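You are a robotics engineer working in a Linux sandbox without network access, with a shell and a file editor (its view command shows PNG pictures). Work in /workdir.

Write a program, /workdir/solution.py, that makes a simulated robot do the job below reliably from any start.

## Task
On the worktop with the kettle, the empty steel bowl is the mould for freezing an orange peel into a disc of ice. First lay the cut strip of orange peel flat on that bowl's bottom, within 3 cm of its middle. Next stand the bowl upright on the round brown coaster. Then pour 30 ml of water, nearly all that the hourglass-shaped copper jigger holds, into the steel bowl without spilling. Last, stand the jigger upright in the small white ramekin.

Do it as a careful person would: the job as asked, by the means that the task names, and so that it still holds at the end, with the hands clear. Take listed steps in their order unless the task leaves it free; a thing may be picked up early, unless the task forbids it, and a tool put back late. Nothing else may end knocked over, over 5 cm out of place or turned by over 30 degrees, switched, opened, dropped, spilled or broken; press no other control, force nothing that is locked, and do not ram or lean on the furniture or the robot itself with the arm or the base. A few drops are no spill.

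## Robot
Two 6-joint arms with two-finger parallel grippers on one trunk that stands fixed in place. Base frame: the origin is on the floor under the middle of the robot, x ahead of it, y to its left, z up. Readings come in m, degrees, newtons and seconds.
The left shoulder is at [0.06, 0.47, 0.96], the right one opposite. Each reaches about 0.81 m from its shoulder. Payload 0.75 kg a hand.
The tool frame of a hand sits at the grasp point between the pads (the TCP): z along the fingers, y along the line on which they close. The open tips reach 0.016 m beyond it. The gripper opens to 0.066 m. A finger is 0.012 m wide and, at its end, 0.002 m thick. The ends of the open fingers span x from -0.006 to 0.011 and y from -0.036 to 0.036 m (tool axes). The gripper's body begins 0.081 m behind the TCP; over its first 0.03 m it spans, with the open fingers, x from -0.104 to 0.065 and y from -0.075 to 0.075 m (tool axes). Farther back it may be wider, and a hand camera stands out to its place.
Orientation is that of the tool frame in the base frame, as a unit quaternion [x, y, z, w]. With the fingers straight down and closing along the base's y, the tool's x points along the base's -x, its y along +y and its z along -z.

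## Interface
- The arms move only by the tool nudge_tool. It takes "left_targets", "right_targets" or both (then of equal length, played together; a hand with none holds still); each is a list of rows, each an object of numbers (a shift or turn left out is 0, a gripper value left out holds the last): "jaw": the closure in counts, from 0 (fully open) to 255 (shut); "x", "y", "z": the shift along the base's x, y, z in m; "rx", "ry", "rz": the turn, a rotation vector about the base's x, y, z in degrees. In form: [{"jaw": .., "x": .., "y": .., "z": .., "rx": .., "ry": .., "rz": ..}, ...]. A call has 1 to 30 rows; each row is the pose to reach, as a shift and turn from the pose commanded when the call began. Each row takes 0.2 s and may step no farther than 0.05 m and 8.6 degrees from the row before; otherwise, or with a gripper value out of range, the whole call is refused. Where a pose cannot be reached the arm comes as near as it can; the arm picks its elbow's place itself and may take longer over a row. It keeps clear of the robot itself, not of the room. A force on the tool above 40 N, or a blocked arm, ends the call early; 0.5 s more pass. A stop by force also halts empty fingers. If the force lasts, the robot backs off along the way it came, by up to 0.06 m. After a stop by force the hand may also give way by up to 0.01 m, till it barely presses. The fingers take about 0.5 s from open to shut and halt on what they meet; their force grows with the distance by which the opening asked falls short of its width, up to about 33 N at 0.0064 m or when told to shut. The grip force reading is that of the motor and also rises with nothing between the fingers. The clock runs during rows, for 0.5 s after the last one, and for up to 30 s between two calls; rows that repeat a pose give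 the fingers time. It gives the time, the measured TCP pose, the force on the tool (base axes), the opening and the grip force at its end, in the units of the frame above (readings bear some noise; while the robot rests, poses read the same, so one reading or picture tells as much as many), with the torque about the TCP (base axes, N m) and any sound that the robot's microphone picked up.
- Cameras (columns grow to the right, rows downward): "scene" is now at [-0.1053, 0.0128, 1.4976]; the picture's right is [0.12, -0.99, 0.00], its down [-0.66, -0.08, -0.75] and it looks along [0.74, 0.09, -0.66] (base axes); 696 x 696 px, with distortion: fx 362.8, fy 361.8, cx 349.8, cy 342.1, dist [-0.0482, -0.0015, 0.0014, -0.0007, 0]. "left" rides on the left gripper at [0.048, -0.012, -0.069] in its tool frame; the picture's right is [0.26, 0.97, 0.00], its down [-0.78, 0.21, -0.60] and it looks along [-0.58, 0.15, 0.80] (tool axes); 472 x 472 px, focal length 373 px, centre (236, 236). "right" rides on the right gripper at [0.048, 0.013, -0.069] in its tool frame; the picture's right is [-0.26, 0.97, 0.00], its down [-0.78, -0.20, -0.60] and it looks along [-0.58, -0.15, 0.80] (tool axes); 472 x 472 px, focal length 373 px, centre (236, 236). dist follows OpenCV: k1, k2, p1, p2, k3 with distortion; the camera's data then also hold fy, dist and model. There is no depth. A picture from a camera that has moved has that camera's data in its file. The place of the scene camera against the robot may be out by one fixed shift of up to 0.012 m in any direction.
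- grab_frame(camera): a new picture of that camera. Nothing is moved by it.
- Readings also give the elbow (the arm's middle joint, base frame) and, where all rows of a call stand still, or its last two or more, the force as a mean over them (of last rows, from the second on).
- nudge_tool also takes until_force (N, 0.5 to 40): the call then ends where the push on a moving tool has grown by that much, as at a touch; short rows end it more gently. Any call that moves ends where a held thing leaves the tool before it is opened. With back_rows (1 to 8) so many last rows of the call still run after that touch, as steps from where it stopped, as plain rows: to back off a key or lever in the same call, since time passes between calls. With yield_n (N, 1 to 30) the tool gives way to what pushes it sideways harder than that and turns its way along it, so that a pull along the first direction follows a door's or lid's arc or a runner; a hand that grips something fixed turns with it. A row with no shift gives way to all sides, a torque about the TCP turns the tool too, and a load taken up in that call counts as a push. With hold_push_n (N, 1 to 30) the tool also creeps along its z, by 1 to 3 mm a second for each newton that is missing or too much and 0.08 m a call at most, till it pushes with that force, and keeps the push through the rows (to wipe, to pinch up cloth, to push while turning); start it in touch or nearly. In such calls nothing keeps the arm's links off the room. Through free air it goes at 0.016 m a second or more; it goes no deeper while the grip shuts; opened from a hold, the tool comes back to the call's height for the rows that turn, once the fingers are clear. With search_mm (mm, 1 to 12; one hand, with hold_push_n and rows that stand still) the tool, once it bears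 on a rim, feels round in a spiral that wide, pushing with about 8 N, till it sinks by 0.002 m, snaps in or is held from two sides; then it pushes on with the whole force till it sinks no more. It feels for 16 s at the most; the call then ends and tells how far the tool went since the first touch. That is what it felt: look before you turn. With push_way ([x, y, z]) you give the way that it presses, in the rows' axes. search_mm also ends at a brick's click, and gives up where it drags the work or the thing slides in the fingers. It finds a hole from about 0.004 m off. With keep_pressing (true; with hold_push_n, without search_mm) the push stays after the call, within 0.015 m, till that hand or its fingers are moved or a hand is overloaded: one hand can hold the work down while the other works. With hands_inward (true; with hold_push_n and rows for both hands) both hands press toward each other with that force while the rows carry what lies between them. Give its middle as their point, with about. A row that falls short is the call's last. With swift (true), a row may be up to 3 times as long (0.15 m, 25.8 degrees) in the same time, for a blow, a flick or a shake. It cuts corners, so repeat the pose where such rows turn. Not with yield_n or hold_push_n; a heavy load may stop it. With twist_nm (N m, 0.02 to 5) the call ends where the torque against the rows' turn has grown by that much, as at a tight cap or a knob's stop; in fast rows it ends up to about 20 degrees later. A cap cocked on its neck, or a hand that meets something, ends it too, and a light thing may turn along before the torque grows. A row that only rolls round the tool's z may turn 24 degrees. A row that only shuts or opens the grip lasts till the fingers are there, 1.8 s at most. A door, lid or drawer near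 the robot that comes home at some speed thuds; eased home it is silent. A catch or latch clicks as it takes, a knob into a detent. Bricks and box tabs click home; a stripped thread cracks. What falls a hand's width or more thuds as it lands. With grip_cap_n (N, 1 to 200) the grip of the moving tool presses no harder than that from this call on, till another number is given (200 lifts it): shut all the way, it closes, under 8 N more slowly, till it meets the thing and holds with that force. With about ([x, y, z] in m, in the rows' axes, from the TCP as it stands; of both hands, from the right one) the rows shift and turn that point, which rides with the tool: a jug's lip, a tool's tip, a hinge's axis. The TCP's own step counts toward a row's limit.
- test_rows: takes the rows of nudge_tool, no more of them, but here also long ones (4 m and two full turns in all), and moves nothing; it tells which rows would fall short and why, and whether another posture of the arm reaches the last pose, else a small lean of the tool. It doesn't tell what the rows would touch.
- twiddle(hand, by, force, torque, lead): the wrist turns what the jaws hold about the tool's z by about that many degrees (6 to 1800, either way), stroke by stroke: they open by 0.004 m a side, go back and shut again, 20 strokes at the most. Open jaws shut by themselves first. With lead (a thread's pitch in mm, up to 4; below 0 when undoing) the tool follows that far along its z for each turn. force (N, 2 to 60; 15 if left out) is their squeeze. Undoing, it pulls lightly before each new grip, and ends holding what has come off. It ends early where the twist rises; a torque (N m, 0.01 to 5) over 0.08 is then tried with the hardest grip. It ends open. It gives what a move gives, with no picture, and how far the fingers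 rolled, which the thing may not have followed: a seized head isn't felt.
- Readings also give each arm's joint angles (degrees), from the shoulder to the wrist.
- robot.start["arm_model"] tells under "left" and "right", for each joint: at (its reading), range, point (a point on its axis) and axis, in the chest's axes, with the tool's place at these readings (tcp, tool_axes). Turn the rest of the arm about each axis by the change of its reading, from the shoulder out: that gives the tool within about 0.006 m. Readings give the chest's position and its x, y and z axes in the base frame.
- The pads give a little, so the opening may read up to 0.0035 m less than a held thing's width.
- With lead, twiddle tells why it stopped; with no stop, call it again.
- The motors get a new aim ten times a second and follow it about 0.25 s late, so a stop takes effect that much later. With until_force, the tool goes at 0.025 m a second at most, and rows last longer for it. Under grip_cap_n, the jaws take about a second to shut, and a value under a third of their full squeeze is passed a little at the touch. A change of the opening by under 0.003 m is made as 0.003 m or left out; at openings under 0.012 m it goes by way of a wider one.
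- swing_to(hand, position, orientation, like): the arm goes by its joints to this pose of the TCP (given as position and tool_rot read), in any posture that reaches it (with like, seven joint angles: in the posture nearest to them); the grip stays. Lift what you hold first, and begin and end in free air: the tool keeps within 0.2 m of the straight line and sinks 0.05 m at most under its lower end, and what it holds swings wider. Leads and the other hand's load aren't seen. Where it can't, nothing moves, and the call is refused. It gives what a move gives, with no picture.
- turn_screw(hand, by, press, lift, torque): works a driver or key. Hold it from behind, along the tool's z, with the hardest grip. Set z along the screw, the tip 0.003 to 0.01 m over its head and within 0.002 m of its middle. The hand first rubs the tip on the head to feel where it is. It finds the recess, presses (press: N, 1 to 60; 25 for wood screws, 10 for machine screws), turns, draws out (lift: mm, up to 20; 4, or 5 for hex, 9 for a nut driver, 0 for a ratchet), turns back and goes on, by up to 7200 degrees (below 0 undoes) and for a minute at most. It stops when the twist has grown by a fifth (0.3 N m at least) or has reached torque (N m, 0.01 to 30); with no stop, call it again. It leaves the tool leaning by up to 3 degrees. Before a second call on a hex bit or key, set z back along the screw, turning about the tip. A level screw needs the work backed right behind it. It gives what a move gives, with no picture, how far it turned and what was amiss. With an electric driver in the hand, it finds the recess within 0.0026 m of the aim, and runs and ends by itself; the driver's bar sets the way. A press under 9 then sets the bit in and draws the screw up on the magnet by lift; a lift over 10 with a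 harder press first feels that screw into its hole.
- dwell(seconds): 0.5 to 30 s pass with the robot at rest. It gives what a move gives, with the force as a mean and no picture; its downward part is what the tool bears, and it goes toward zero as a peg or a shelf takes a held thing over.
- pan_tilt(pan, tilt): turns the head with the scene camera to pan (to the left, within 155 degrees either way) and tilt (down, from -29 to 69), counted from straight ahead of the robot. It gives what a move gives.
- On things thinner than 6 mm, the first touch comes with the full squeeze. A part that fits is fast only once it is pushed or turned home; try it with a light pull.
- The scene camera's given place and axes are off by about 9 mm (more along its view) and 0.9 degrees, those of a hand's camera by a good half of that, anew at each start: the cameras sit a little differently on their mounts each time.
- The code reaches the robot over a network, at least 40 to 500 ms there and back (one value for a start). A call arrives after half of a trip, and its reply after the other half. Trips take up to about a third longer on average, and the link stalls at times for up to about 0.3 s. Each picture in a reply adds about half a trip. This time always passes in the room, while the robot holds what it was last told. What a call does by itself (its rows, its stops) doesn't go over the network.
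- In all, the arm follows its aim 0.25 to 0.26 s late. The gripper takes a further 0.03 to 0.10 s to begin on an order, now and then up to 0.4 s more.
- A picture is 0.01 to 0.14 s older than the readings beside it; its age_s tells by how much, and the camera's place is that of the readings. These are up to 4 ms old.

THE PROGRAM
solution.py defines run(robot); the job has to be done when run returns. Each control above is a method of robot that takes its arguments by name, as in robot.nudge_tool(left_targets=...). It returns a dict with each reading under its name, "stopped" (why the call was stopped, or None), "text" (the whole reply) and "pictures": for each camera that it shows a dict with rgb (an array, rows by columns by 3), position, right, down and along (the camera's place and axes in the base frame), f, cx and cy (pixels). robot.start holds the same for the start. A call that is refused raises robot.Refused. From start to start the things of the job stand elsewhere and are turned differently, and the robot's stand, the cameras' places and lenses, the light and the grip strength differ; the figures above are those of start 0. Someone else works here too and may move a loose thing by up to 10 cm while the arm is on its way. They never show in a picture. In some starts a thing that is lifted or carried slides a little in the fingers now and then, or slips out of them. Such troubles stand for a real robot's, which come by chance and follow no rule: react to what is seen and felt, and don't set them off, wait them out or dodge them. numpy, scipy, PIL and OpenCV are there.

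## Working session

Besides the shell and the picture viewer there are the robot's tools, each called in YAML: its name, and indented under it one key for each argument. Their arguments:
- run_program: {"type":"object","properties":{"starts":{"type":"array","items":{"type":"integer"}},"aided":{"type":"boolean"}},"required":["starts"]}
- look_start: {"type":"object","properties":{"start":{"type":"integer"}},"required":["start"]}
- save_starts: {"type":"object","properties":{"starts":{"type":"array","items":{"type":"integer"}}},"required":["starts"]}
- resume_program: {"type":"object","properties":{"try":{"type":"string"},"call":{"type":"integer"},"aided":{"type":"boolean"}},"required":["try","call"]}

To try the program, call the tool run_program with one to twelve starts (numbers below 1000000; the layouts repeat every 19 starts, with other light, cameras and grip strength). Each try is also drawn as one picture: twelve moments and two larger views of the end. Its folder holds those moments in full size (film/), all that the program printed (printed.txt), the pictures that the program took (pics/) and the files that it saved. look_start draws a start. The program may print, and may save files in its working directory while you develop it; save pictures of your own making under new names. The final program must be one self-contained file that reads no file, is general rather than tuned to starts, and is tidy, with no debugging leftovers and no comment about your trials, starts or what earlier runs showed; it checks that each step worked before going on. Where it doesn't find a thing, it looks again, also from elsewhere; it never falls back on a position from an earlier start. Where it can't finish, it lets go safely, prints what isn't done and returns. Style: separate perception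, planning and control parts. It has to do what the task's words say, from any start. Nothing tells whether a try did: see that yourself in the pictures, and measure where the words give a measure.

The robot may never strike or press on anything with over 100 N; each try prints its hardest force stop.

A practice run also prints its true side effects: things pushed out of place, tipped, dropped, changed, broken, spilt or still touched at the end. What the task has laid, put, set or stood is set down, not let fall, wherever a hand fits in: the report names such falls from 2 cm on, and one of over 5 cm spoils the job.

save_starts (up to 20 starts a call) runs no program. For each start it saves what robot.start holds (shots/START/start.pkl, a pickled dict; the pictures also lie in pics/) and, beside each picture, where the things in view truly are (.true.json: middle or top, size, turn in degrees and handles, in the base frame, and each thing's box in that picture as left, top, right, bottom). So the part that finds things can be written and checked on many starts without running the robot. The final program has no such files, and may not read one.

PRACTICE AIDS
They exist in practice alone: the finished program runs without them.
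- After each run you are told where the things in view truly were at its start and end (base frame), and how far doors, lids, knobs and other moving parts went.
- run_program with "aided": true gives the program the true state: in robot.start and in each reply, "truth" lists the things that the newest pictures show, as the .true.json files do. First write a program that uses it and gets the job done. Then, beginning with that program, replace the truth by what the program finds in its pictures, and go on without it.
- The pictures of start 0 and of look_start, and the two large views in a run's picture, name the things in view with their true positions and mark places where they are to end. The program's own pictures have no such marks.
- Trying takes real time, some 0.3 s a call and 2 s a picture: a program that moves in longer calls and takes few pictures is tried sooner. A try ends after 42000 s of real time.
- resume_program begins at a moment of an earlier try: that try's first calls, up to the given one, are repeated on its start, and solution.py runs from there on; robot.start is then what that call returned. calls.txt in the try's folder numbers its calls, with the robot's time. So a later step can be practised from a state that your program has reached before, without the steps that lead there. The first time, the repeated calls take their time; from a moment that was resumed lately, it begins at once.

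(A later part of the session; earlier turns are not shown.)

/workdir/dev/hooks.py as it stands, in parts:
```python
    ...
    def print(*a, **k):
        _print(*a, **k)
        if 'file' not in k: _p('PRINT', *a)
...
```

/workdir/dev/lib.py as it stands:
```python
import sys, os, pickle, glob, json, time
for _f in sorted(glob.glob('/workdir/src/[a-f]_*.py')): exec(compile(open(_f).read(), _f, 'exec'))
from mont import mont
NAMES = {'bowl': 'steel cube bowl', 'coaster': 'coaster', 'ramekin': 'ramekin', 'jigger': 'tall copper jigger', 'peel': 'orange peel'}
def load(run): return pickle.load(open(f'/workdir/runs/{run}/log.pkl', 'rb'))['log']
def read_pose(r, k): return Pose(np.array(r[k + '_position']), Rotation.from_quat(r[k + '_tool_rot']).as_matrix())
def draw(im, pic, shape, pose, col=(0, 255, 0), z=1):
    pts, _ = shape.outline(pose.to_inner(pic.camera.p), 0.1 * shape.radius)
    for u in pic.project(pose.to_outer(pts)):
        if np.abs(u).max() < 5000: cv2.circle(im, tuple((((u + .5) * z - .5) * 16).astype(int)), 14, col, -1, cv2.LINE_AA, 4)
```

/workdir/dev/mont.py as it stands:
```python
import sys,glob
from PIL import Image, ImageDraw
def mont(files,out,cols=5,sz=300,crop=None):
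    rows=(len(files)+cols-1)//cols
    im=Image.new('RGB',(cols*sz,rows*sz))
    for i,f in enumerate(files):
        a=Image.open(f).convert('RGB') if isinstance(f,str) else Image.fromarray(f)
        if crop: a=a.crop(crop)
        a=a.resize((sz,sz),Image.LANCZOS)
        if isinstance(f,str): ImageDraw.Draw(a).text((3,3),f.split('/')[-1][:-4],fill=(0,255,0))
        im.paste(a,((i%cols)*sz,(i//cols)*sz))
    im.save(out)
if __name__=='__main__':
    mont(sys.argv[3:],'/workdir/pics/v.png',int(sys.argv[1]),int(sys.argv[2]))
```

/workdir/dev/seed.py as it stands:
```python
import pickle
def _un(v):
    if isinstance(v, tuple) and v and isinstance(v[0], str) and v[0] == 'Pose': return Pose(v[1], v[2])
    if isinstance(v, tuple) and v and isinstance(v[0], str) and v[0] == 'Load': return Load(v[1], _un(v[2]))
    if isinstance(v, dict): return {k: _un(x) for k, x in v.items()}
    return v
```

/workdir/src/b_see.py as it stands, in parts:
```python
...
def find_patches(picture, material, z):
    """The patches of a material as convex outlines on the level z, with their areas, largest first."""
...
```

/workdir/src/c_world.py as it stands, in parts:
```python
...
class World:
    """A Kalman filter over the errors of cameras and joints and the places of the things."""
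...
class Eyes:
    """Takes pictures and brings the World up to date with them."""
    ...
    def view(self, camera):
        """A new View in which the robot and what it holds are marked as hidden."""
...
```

View /workdir/pics/v.png

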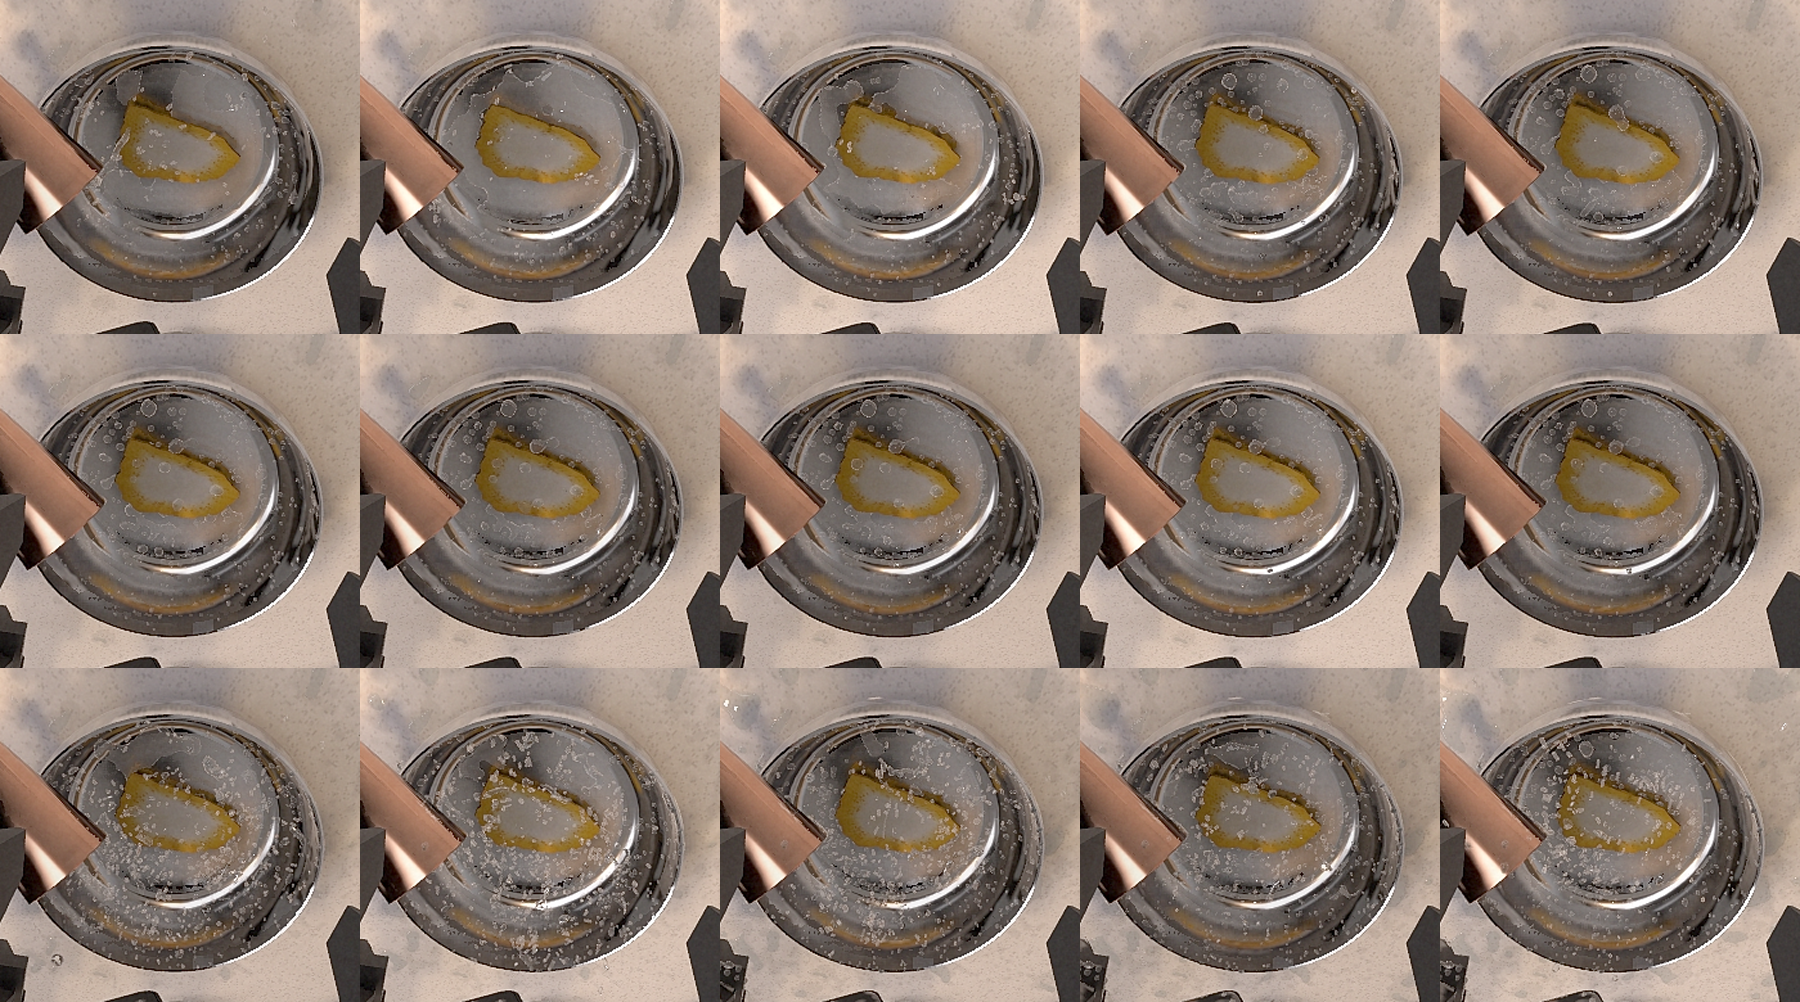

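resume_program:
  try: "012_start12"
  call: 143
  aided: true

```text
start 12: the program ran to its end; ended at 225 s after 59 calls; force stops 0; side effects: jigger tipped; spilled 23 ml or g; jigger is still touched; something was spilt; picture: runs/025_start12/film.png
truly, at the start (base frame, m): orange peel middle [0.38, 0.13, 0.914]; steel cube bowl middle [0.509, 0.331, 0.938], turned 123.0 degrees; coaster middle [0.45, 0.088, 0.913], turned 53.0 degrees; tall copper jigger middle [0.367, -0.17, 0.971], turned -31.0 degrees; ramekin middle [0.573, -0.107, 0.933], turned 0.0 degrees; kettle switch middle [0.549, -0.453, 0.948], turned to 0.0 degrees (shut 0.0, open 14.0); kettle lid middle [0.623, -0.371, 1.125], turned to -0.0 degrees (shut 0.0, open 82.0); kettle middle [0.632, -0.398, 1.024], turned -70.0 degrees; kettle base middle [0.621, -0.368, 0.921], turned -70.0 degrees
truly, at the end (base frame, m): orange peel middle [0.438, 0.086, 0.924]; steel cube bowl middle [0.44, 0.081, 0.944], turned 96.0 degrees; tall copper jigger middle [0.33, 0.103, 1.003], turned 12.0 degrees; ramekin middle [0.573, -0.107, 0.933], turned 0.0 degrees; top sink run drawer middle [0.524, 0.155, 0.787], slid to 0.0 (shut 0.0, open 0.475); orange middle [0.711, 0.003, 0.953]; second sink run drawer middle [0.524, 0.155, 0.641], slid to 0.0 (shut 0.0, open 0.475)
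truly, parts that move: kettle switch turns from 0 (shut) to 14 (open) degrees: 0 at the start, 0 to 0 on the way, 0 at the end; kettle lid turns from 0 (shut) to 82 (open) degrees: -0 at the start, -0 to -0 on the way, -0 at the end; top sink run drawer slides from 0 (shut) to 475 (open) mm: 0 at the start, 0 to 0 on the way, 0 at the end; second sink run drawer slides from 0 (shut) to 475 (open) mm: 0 at the start, 0 to 0 on the way, 0 at the end
```

```bash
cd /workdir; cut -c1-220 runs/025*/dev.txt | awk 'NR%3==0'; python3 - <<'E'
import cv2, glob, numpy as np
fs = sorted(glob.glob('runs/025_start12/pics/*_left.png'))[1::2][:15]
ims = [cv2.resize((255 * (cv2.imread(f)[10:270, 110:390] / 255) ** 0.7).astype(np.uint8), (360, 334), interpolation=cv2.INTER_CUBIC) for f in fs]
cv2.imwrite('pics/v.png', np.vstack([np.hstack(ims[k:k + 5]) for k in (0, 5, 10)]))
E
```

```text
[14 199s] 0 0.0 [0.438, 0.087, 0.924] 0.929 [[0.468, 0.084, 0.924], [0.466, 0.105, 0.927], [0.407, 0.096, 0.926], [0.421, 0.065, 0.927]] None | [0.441, 0.081, 0.944] 96.0 0
[18 201s] 3 1.7 [0.438, 0.087, 0.924] 0.929 [[0.468, 0.083, 0.924], [0.466, 0.104, 0.927], [0.407, 0.096, 0.926], [0.421, 0.065, 0.927]] None | [0.441, 0.081, 0.944] 96.0 0
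[23 205s] 6 5.2 [0.438, 0.086, 0.924] 0.929 [[0.468, 0.083, 0.924], [0.466, 0.104, 0.927], [0.407, 0.096, 0.926], [0.421, 0.065, 0.927]] None | [0.44, 0.081, 0.944] 96.0 0
[27 206s] 9 6.9 [0.438, 0.086, 0.924] 0.929 [[0.468, 0.082, 0.924], [0.466, 0.103, 0.927], [0.407, 0.096, 0.926], [0.421, 0.065, 0.927]] None | [0.44, 0.081, 0.944] 96.0 0
[32 210s] 12 10.3 [0.438, 0.086, 0.924] 0.929 [[0.468, 0.083, 0.924], [0.466, 0.104, 0.927], [0.407, 0.096, 0.926], [0.421, 0.065, 0.927]] None | [0.44, 0.081, 0.944] 96.0 0
[36 211s] 15 12.0 [0.438, 0.086, 0.924] 0.929 [[0.468, 0.083, 0.924], [0.465, 0.104, 0.927], [0.407, 0.095, 0.926], [0.421, 0.065, 0.927]] None | [0.44, 0.081, 0.944] 96.0 0
[41 215s] 18 15.4 [0.438, 0.086, 0.924] 0.929 [[0.468, 0.083, 0.924], [0.466, 0.104, 0.927], [0.407, 0.096, 0.926], [0.421, 0.065, 0.927]] None | [0.44, 0.081, 0.944] 96.0 0
[45 217s] 21 17.2 [0.438, 0.086, 0.924] 0.929 [[0.468, 0.083, 0.924], [0.465, 0.104, 0.927], [0.407, 0.095, 0.926], [0.413, 0.07, 0.928]] None | [0.44, 0.081, 0.944] 96.0 0
[50 220s] 24 20.6 [0.438, 0.086, 0.924] 0.929 [[0.468, 0.083, 0.924], [0.466, 0.104, 0.927], [0.407, 0.096, 0.926], [0.421, 0.065, 0.927]] None | [0.44, 0.081, 0.944] 96.0 0
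[54 222s] 27 22.2 [0.438, 0.086, 0.924] 0.929 [[0.468, 0.083, 0.924], [0.465, 0.104, 0.927], [0.407, 0.095, 0.926], [0.421, 0.065, 0.927]] None | [0.44, 0.081, 0.944] 96.0 0
```

View /workdir/pics/v.png

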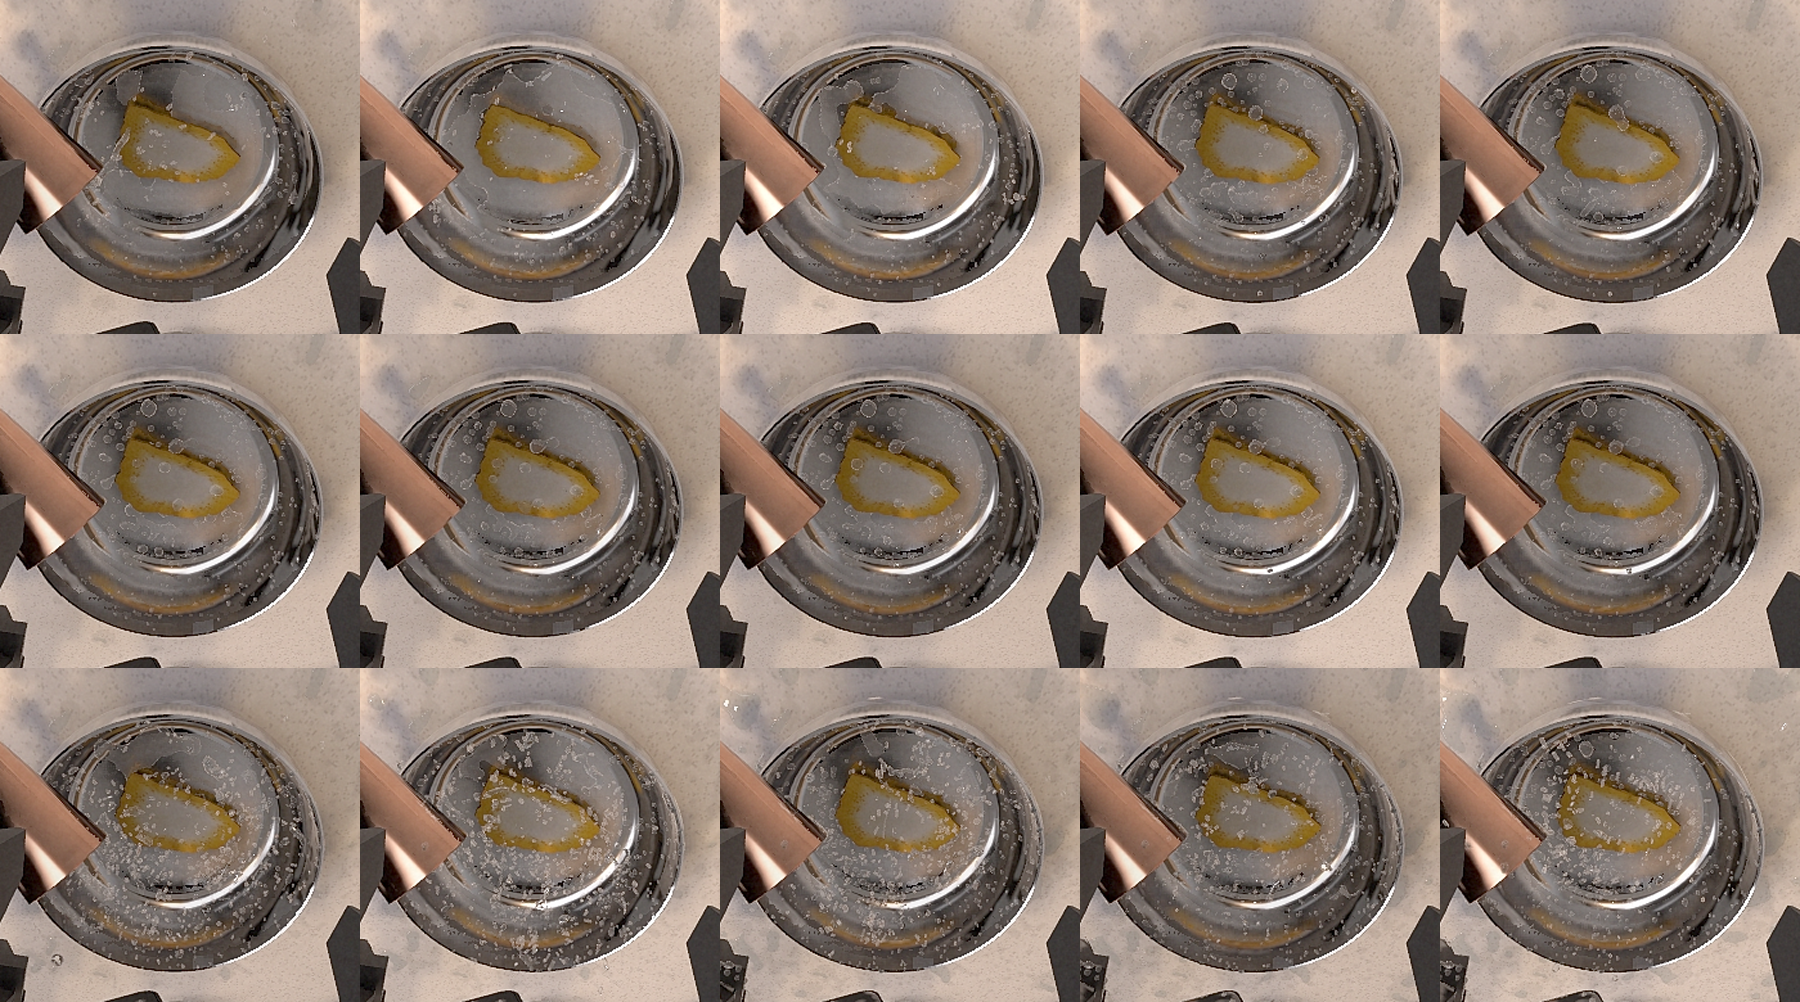

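```bash
cd /workdir && cut -c1-200 runs/025*/dev.txt | sed -n 20,25p; python3 - <<'E'
import cv2, glob, numpy as np
fs = sorted(glob.glob('runs/025_start12/pics/*_left.png'))[1:]
ims = []
for k in (2, 4, 5, 6, 7, 12, 18, 19, 20):
    im = cv2.resize((255 * (cv2.imread(fs[k])[45:205, 155:345] / 255) ** 0.7).astype(np.uint8), None, fx=3, fy=3, interpolation=cv2.INTER_CUBIC); cv2.putText(im, str(k), (5, 25), 0, 0.8, (0, 255, 0), 2); ims.append(im)
cv2.imwrite('pics/v.png', np.vstack([np.hstack(ims[k:k + 3]) for k in (0, 3, 6)]))
E
```

```text
[39 213s] 17 13.7 [0.438, 0.086, 0.924] 0.929 [[0.468, 0.082, 0.924], [0.466, 0.103, 0.927], [0.407, 0.096, 0.926], [0.421, 0.065, 0.927]] None | [0.44, 0.081, 0.944] 96.0 0
[41 215s] 18 15.4 [0.438, 0.086, 0.924] 0.929 [[0.468, 0.083, 0.924], [0.466, 0.104, 0.927], [0.407, 0.096, 0.926], [0.421, 0.065, 0.927]] None | [0.44, 0.081, 0.944] 96.0 0
[42 215s] 19 15.4 [0.438, 0.086, 0.924] 0.929 [[0.468, 0.083, 0.924], [0.466, 0.104, 0.927], [0.407, 0.096, 0.926], [0.421, 0.065, 0.927]] None | [0.44, 0.081, 0.944] 96.0 0
[44 217s] 20 17.2 [0.438, 0.086, 0.924] 0.929 [[0.468, 0.083, 0.924], [0.466, 0.104, 0.927], [0.407, 0.096, 0.926], [0.421, 0.065, 0.927]] None | [0.44, 0.081, 0.944] 96.0 0
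[45 217s] 21 17.2 [0.438, 0.086, 0.924] 0.929 [[0.468, 0.083, 0.924], [0.465, 0.104, 0.927], [0.407, 0.095, 0.926], [0.413, 0.07, 0.928]] None | [0.44, 0.081, 0.944] 96.0 0
[47 218s] 22 18.9 [0.438, 0.086, 0.924] 0.929 [[0.468, 0.082, 0.924], [0.466, 0.103, 0.927], [0.407, 0.096, 0.926], [0.421, 0.065, 0.927]] None | [0.44, 0.081, 0.944] 96.0 0
```

View /workdir/pics/v.png

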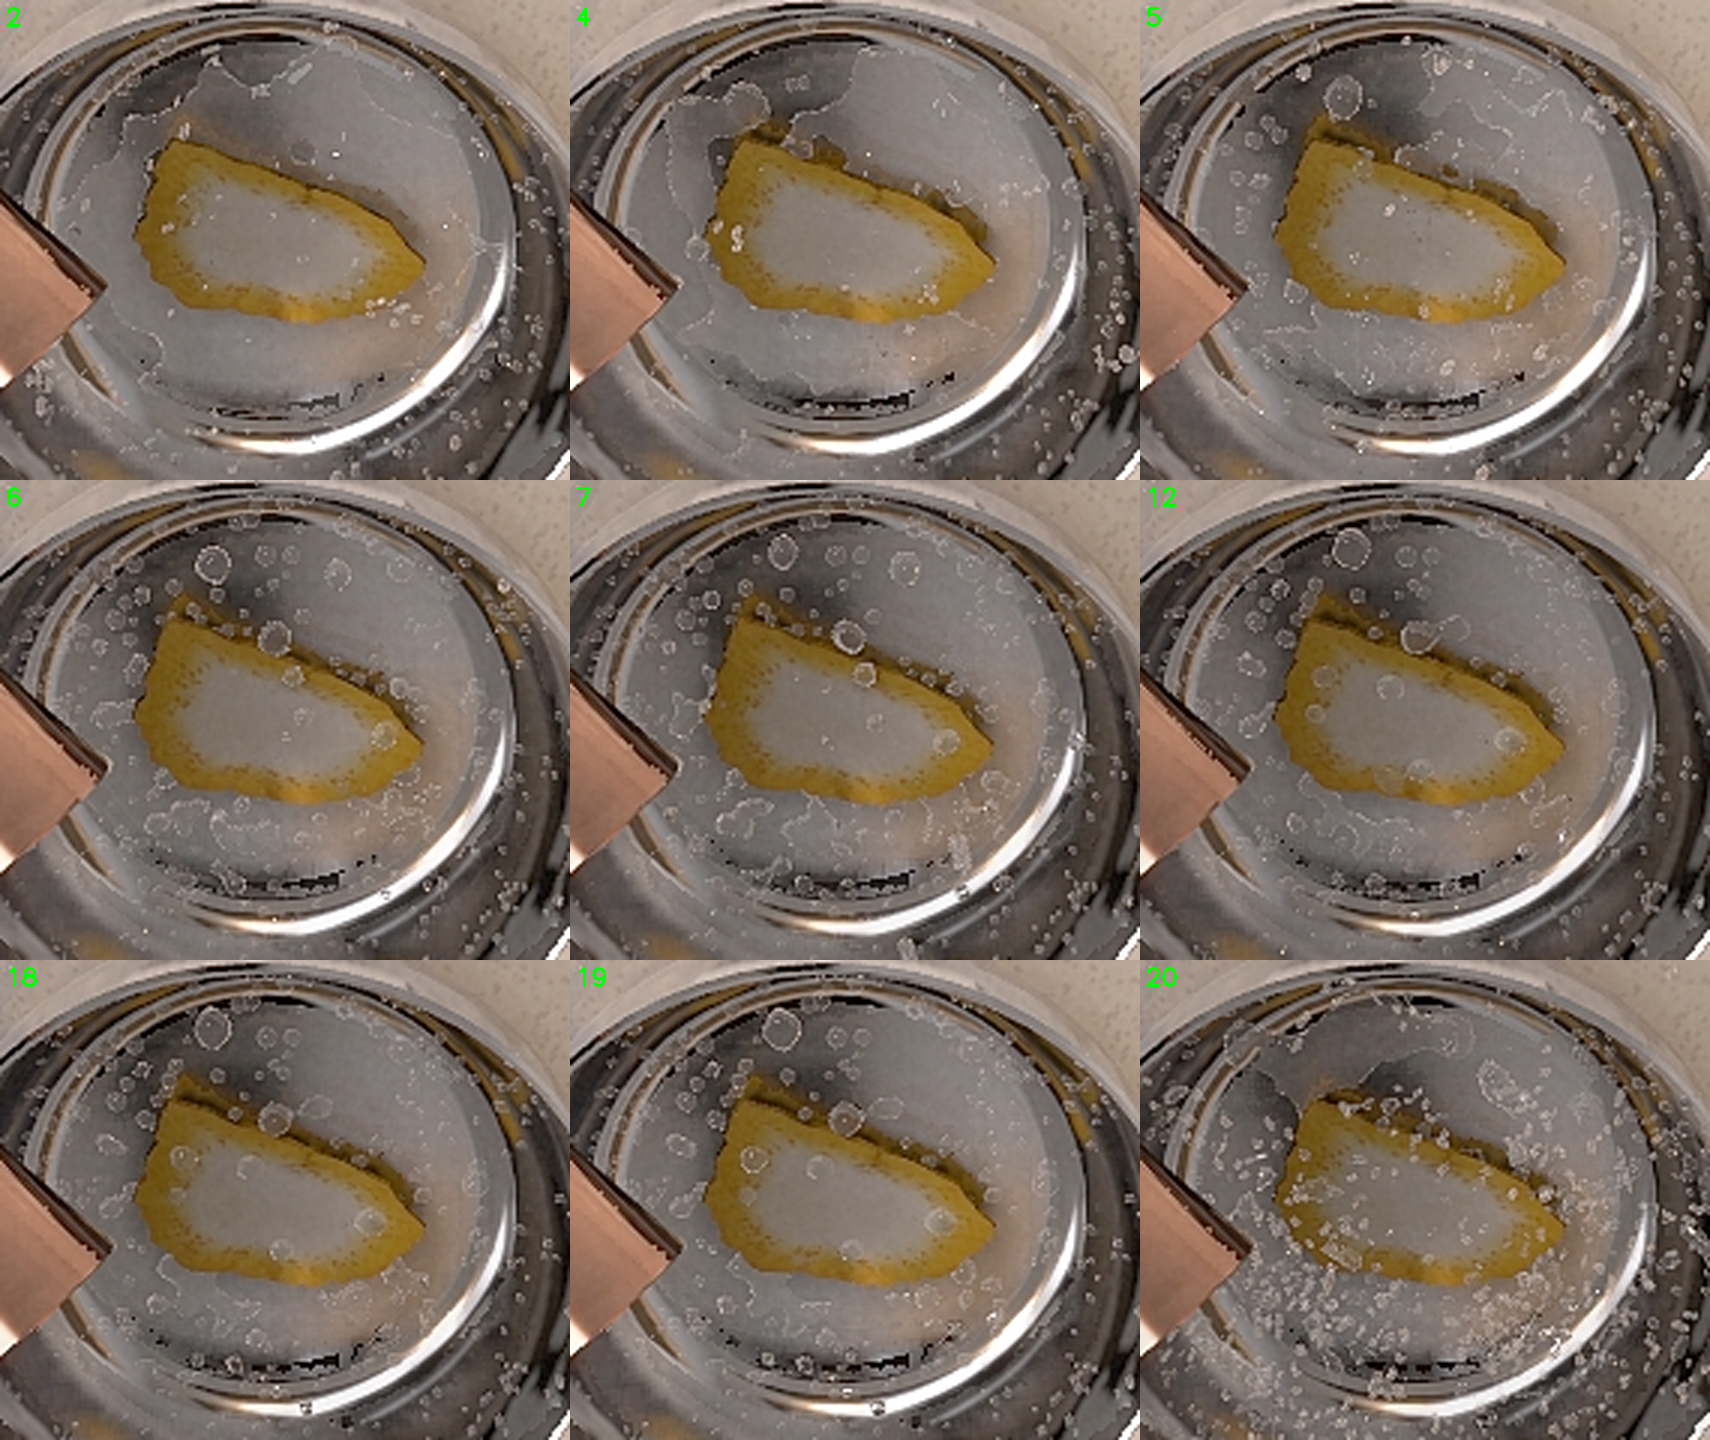

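```bash
cd /workdir && head -62 runs/012_start12/dev.txt | cut -c1-190 | sed -n 14,62p | grep -v glide; cat > dev/rl.py <<'E'
from lib import *
exec(open('/workdir/dev/seed.py').read())
import copy
class FakeLink(Link):
    def __init__(self, l): self.readings, self.pic = l['readings'], l['pic']
    def picture(self, camera): return self.pic
def looks(run): return [_un(l) for l in pickle.load(open(glob.glob(f'/workdir/runs/{run}*/looks.pkl')[0], 'rb'))['looks']]
def eyes_of(l):
    w = World(); w.__dict__.update(copy.deepcopy(l['world'])); e = Eyes(FakeLink(l), w); e.mounts = dict(l['mounts']); e.finger_checks = dict(l['checks']); return e
E
cat > dev/r1.py <<'E'
from rl import *
ims = []
for l in looks('012'):
    if l['camera'] == 'left' and 50 < l['call'] < 110 or l['call'] in (82, 110):
        e = eyes_of(l); v = e.view(l['camera']); p = v.picture
        z = 0.924
        print(l['call'], [(round(a, 4), pt.middle.round(3), pt.whole) for a, pt in find_patches(p, 'peel', z)[:3]])
        if l['camera'] == 'left': ims.append(np.vstack([p.rgb[..., ::-1], np.dstack([p.materials['peel'] * 255, p.materials['peel'] * 255, p.hidden * 120]).astype(np.uint8)]))
cv2.imwrite('/workdir/pics/v.png', cv2.resize(np.hstack(ims), None, fx=0.6, fy=0.6))
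E
cd dev && python3 r1.py
```

```text
[9 8s] >> lay_peel
[10 14s]    jaws (0.066,) 0.066 0.0
[12 17s]    travel left [0.25  0.283 1.135] err (2 -2 -1) q [-48. -33. 110.   4.  76.  -9.]
[13 17s] look left ('peel', 'bowl', 'coaster') p(6 -4) b(7 -3) c(4 -4) r(3 -7) | d(-0 -1 -0)(-0.4 0.1 0.1) je(-0.2 -0.2 -0.1 -1.2 -1.7 1.5) | b:0.39/0.79/0.40 c:0.59/0.93/1.00 r:0.40/0.87/0.
[13 17s] >> pick_peel
[14 19s]    jaws (0.064,) 0.066 0.2
[16 24s]    travel left [0.386 0.126 0.991] err (0 1 -4) q [-47.  24.  71.   0.  86. -71.]
[17 24s] look scene ('peel',) b(7 -3) c(4 -4) j(5 -8) r(3 -7) | j:0.61/0.96/1.00 c:0.57/0.97/0.65 r:0.41/0.80/1.00 b:0.14/0.74/0.24
[18 24s] look left ('peel',) p(5 -4) c(4 -4) | d(1 -1 -2)(-0.1 0.0 -0.0) je(-0.2 0.0 -0.1 -1.3 -2.0 1.6) | c:0.53/0.96/0.53 b:0.12/0.63/0.18
[20 26s] look left ('peel',) p(5 -4) c(3 -5) | d(-0 0 0)(-0.1 0.2 -0.1) je(-0.2 0.0 -0.1 -1.5 -2.0 1.8) | c:0.54/0.97/0.52 b:-
[29 35s]    lower True err (0 -0 0)
[30 38s]    jaws (np.float64(0.026248078973135396), 7) 0.033 4.0
[32 41s] !!! time: 40.8 | left_position: [0.3841, 0.1383, 0.9461] | left_tool_rot: [-0.206, 0.978, 0.026, 0.001] | left_ft_force: [6.0, -7.0, 3.2] | left_wrist_torque: [0.27, 0.28, 0.04] | l
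[32 41s] PRINT Trouble: the left arm was stopped: stopped in row 4 (left hand): the held thing left the tool; the commanded pose is now the measured one
[32 41s] >> recover
[35 44s] >> lay_peel
[40 52s]    travel left [0.515 0.327 1.008] err (2 -1 0) q [-17.  24.  67.  -0.  89. -70.]
[41 52s]    put bowl [0.459 0.266 0.968] was [0.515 0.327 0.91 ]
[41 52s] look scene ('bowl',) b(7 -2) c(3 -5) j(4 -8) r(2 -8) | held tilt 0.3 true None err (9 -3 9) | j:0.61/0.96/1.00 c:0.69/0.99/1.00 b:- bW:0.55/0.91/0.86 r:0.42/0.80/1.00
[42 52s] look left ('bowl',)  | d(0 -0 0)(-0.0 -0.2 -0.5) je(-0.2 0.0 -0.1 -1.4 -2.1 2.2) | held tilt 0.5 true None err (9 -4 9) | bW:-
[45 58s]    travel left [0.462 0.267 1.008] err (-1 -1 1) q [-27.  18.  76.  -0.  86. -64.]
[46 58s] look scene ('bowl',) b(7 -2) c(4 -5) j(4 -9) r(3 -8) | held tilt 0.2 true None err (8 -3 9) | j:0.62/0.97/1.00 c:0.69/0.99/1.00 b:0.47/0.88/0.81 r:0.41/0.79/1.00
[47 58s] look left ('bowl',)  | d(0 0 0)(0.0 0.0 0.0) je(-0.2 0.0 -0.1 -1.4 -2.1 2.0) | held tilt 0.2 true None err (8 -3 9) | b:0.22/0.73/0.14 bW:0.20/0.74/0.14
[53 64s] look scene ('bowl',) b(7 -2) c(4 -5) j(4 -9) r(3 -8) | held tilt 0.1 true None err (8 -3 9) | j:0.61/0.97/1.00 c:0.69/0.99/1.00 b:0.49/0.93/0.54 r:0.41/0.79/1.00
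[58 69s]    lower True err (0 -1 3)
[58 69s] >> let_go
[58 69s]    put peel [0.462 0.266 0.92 ] was None
[59 72s]    jaws (np.float64(0.05174679828855899),) 0.0513 0.0
[63 78s]    jaws (0.066,) 0.066 0.1
[64 78s] look left ('peel', 'bowl') b(7 -2) | d(-0 0 0)(0.0 -0.0 -0.1) je(-0.2 -0.0 -0.1 -1.3 -2.1 2.0) | b:0.41/0.95/0.34
[64 78s] >> find
[65 78s] look scene ('peel',) p(12 -0) b(7 -3) c(4 -6) j(4 -9) r(3 -9) | j:0.62/0.97/1.00 c:0.69/0.99/1.00 b:0.45/0.88/0.76 r:0.41/0.79/1.00
[65 78s] >> stand_bowl
[65 78s] >> find
[66 78s] look scene ('bowl',) p(12 -0) b(7 -3) c(4 -6) j(4 -9) r(3 -9) | j:0.62/0.97/1.00 c:0.69/0.99/1.00 b:0.45/0.87/0.76 r:0.41/0.80/1.00
[66 78s] >> pick_bowl
[67 81s]    jaws (0.04,) 0.04 0.1
[68 83s]    travel left [0.387 0.304 1.012] err (1 -1 3) q [-27.  -2. 101.   1.  74. -90.]
[69 83s] look scene ('bowl',) p(12 -0) b(7 -3) c(4 -6) j(4 -9) r(3 -9) | j:0.62/0.97/1.00 c:0.69/0.99/1.00 b:0.47/0.88/0.67 r:0.42/0.81/1.00
[70 83s] look left ('bowl',) b(6 -3) | d(-1 0 -0)(0.0 0.6 0.7) je(-0.2 0.1 -0.2 -1.5 -1.5 1.4) | b:0.38/0.98/0.20
[72 86s] look left ('bowl',) b(6 -3) | d(-0 -0 0)(-0.1 0.1 0.1) je(-0.2 0.1 -0.2 -1.6 -1.5 1.4) | b:0.30/1.00/0.20
64 [(0.0026, array([0.456, 0.269, 0.924]), np.False_), (0.0001, array([0.552, 0.312, 0.924]), np.True_), (0.0, array([0.533, 0.362, 0.924]), np.True_)]
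70 [(0.0023, array([0.457, 0.273, 0.924]), np.False_), (0.0, array([0.395, 0.268, 0.924]), np.False_), (0.0, array([0.388, 0.267, 0.924]), np.False_)]
72 [(0.0023, array([0.454, 0.273, 0.924]), np.False_), (0.0, array([0.393, 0.267, 0.924]), np.False_), (0.0, array([0.413, 0.267, 0.924]), np.True_)]
82 [(0.0111, array([ 0.803, -0.044,  0.924]), np.True_), (0.0029, array([0.471, 0.081, 0.924]), np.False_), (0.0026, array([ 0.882, -0.016,  0.924]), np.True_)]
102 [(0.002, array([0.45 , 0.088, 0.924]), np.False_), (0.0, array([0.387, 0.113, 0.924]), np.True_)]
107 [(0.0072, array([ 0.805, -0.047,  0.924]), np.True_), (0.0055, array([ 0.846, -0.126,  0.924]), np.False_), (0.0031, array([0.441, 0.082, 0.924]), np.True_)]
110 [(0.0115, array([ 0.801, -0.044,  0.924]), np.True_), (0.0031, array([0.443, 0.081, 0.924]), np.True_), (0.0028, array([ 0.881, -0.015,  0.924]), np.True_)]
```

View /workdir/pics/v.png

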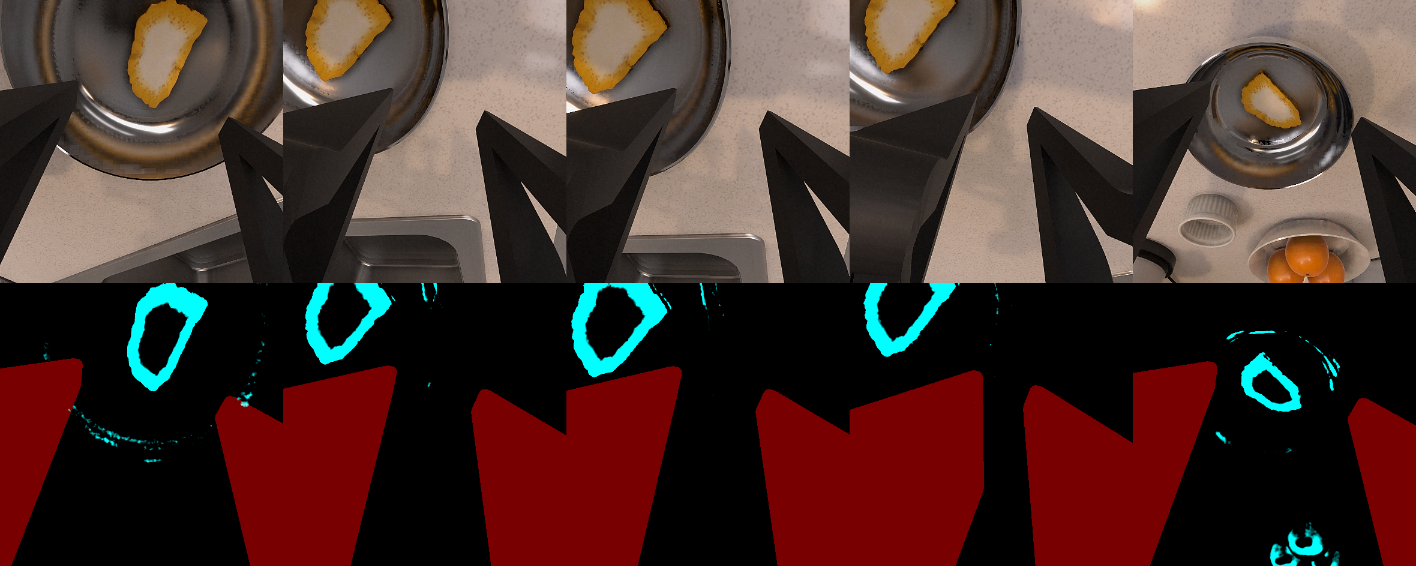

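```bash
cd /workdir; ls; wc -l src/*; cat build.sh; cat src/a_head.py
```

```text
build.sh
dev
pics
runs
shots
solution.py
src
start0
summ.py
  189 src/a_head.py
  389 src/b_see.py
  324 src/c_world.py
  303 src/d_plan.py
  158 src/e_arm.py
  418 src/f_job.py
 1781 total
#!/bin/bash
cd /workdir
cat src/[a-f]_*.py > solution.py
[ "$1" = dev ] && cat dev/hooks.py >> solution.py
python3 -c "compile(open('solution.py').read(),'s','exec')"
"""Peel into the steel bowl, bowl onto the coaster, 30 ml from the jigger into the bowl, jigger into the ramekin.

The left hand moves the peel and the bowl, the right hand works the jigger.  Lengths are in m, angles in
degrees, positions in the base frame, unless a name or a docstring says otherwise.

Parts:  geometry -> perception (Picture, Shape, World) -> planning (Kinematics, Room, plan_*)
        -> control (Arm) -> the job (Job).
"""
import itertools
from collections import namedtuple

import cv2
import numpy as np
from scipy.ndimage import gaussian_filter1d, map_coordinates, maximum_filter
from scipy.optimize import least_squares
from scipy.spatial.transform import Rotation

TOP = 0.91              # height of the worktop
UP = np.array([0.0, 0.0, 1.0])
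OPEN = 0.066            # widest opening of a gripper
TIP = 0.016             # the fingertips reach this far beyond the TCP


class Trouble(Exception):
    """A step cannot be finished."""


# ======================================================================================================
# Geometry
# ======================================================================================================

def unit(v):
    v = np.asarray(v, float)
    return v / np.maximum(np.linalg.norm(v, axis=-1, keepdims=True), 1e-12)


def turn(rotvec):
    """Rotation matrix of a rotation vector in degrees."""
    return Rotation.from_rotvec(rotvec, degrees=True).as_matrix()


def rotvec(matrix):
    return Rotation.from_matrix(matrix).as_rotvec(degrees=True)


def heading(v):
    return np.degrees(np.arctan2(v[1], v[0]))


def level(azimuth):
    """Level unit vector with that heading."""
    return np.array([np.cos(np.radians(azimuth)), np.sin(np.radians(azimuth)), 0.0])


def at_height(point, z):
    return np.array([point[0], point[1], z])


def gap(a, b):
    """Level distance of two points."""
    return float(np.hypot(a[0] - b[0], a[1] - b[1]))


def angle_between(a, b):
    return float(np.degrees(np.arccos(np.clip(unit(a) @ unit(b), -1, 1))))


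def aligning(a, b):
    """The smallest rotation that takes direction a to direction b."""
    return turn(unit(np.cross(a, b)) * angle_between(a, b))


def pointing(azimuth, pitch):
    """Tool axes with the fingers along `azimuth`, `pitch` below level, and closing level."""
    return about_z(azimuth) @ about_y(90 + pitch)


class Pose(namedtuple("Pose", "p R")):
    """A place p and axes R (as columns)."""

    def __matmul__(self, other):
        return Pose(self.p + self.R @ other.p, self.R @ other.R)

    def inverse(self):
        return Pose(-self.R.T @ self.p, self.R.T)

    def to_outer(self, points):
        return np.asarray(points) @ self.R.T + self.p

    def to_inner(self, points):
        return (np.asarray(points) - self.p) @ self.R

    def shifted(self, by):
        return Pose(self.p + by, self.R)

    def towards(self, other, part):
        return Pose(self.p + (other.p - self.p) * part, turn(rotvec(other.R @ self.R.T) * part) @ self.R)

    def apart(self, other):
        """Distance and angle to another pose."""
        return np.linalg.norm(other.p - self.p), np.linalg.norm(rotvec(other.R @ self.R.T))


def standing(foot):
    return Pose(np.asarray(foot, float), np.eye(3))


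# ======================================================================================================
# The robot's build
# ======================================================================================================

SHOULDERS = {"left": np.array([0.06, 0.47, 0.96]), "right": np.array([0.06, -0.47, 0.96])}
UPPER_ARM, FOREARM, HAND, ELBOW_SET = 0.3059, 0.3, 0.1997, 11.27
JOINT_RANGE = np.array([[-170, 170], [-100, 66], [28, 172], [-168, 168], [13, 123], [-170, 170]])


def about_y(angle):
    c, s = np.cos(np.radians(angle)), np.sin(np.radians(angle))
    return np.array([[c, 0, s], [0, 1, 0], [-s, 0, c]])


def about_z(angle):
    c, s = np.cos(np.radians(angle)), np.sin(np.radians(angle))
    return np.array([[c, -s, 0], [s, c, 0], [0, 0, 1]])


def arm_chain(side, q):
    """Elbow, wrist and tool pose at the six joint angles q."""
    swing = about_z(q[0])
    forearm = swing @ about_y(q[1] + q[2])
    tool = forearm @ about_z(q[3]) @ about_y(q[4]) @ about_z(q[5])
    elbow = SHOULDERS[side] + UPPER_ARM * (swing @ about_y(q[1] + ELBOW_SET))[:, 2]
    wrist = elbow + FOREARM * forearm[:, 2]
    return elbow, wrist, Pose(wrist + HAND * tool[:, 2], tool)


def tool_pose(side, q):
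    return arm_chain(side, q)[2]


def joints_for(side, pose):
    """Joint angles with the elbow up; they lie outside JOINT_RANGE if the pose is out of reach."""
    wrist = pose.p - HAND * pose.R[:, 2] - SHOULDERS[side]
    bend = np.arccos(np.clip((wrist @ wrist - UPPER_ARM ** 2 - FOREARM ** 2) / (2 * UPPER_ARM * FOREARM), -1, 1))
    lean = (np.arctan2(np.hypot(*wrist[:2]), wrist[2])
            - np.arctan2(FOREARM * np.sin(bend), UPPER_ARM + FOREARM * np.cos(bend)))
    swing, lean, bend = heading(wrist), np.degrees(lean), np.degrees(bend)
    rest = (about_z(swing) @ about_y(lean + bend)).T @ pose.R
    roll = heading(rest[:, 2])
    rest = about_z(-roll) @ rest
    return np.array([swing, lean - ELBOW_SET, bend + ELBOW_SET, roll,
                     heading([rest[2, 2], rest[0, 2]]), heading([rest[1, 1], rest[1, 0]])])


def joint_room(q):
    """Least angle by which the joints stay inside their range."""
    return float(np.minimum(q - JOINT_RANGE[:, 0], JOINT_RANGE[:, 1] - q).min())


def box_points(*ranges):
    return np.array(list(itertools.product(*(np.linspace(a, b, int((b - a) / 0.025) + 2) for a, b in ranges))))


GRIPPER_PARTS = [box_points((-0.03, 0.03), (-0.075, 0.075), (-0.111, -0.081)),      # rail
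                 box_points((0.03, 0.068), (-0.033, 0.033), (-0.111, -0.062)),      # camera
                 box_points((-0.104, -0.03), (-0.03, 0.03), (-0.125, -0.081)),      # bracket
                 box_points((-0.04, 0.04), (-0.04, 0.04), (-0.21, -0.111))]         # motor


def finger_corners(width, side):
    """Corners of one finger in the tool frame: four at its tip, then four at its root."""
    inner = side * width / 2
    tip = [(x, inner + side * t, TIP) for x in (0.0075, -0.002) for t in (0, 0.002)]
    root = [(0.0205, inner, -0.05), (0.0205, inner + side * 0.0305, -0.05),
            (-0.0164, inner, -0.05), (-0.0164, inner + side * 0.0305, -0.05)]
    return np.array(tip + root)


def finger_points(width):
    fingers = [finger_corners(width, side) for side in (-1, 1)]
    return np.vstack([c[:4] + (c[4:] - c[:4]) * part for c in fingers for part in np.linspace(0, 1.25, 8)])


def link_points(start, end):
    """Points that wrap one link of an arm."""
    corners = 0.028 * np.array(list(itertools.product((-1, 1), repeat=3)))
    return (np.linspace(start, end, 7)[:, None] + corners).reshape(-1, 3)
```

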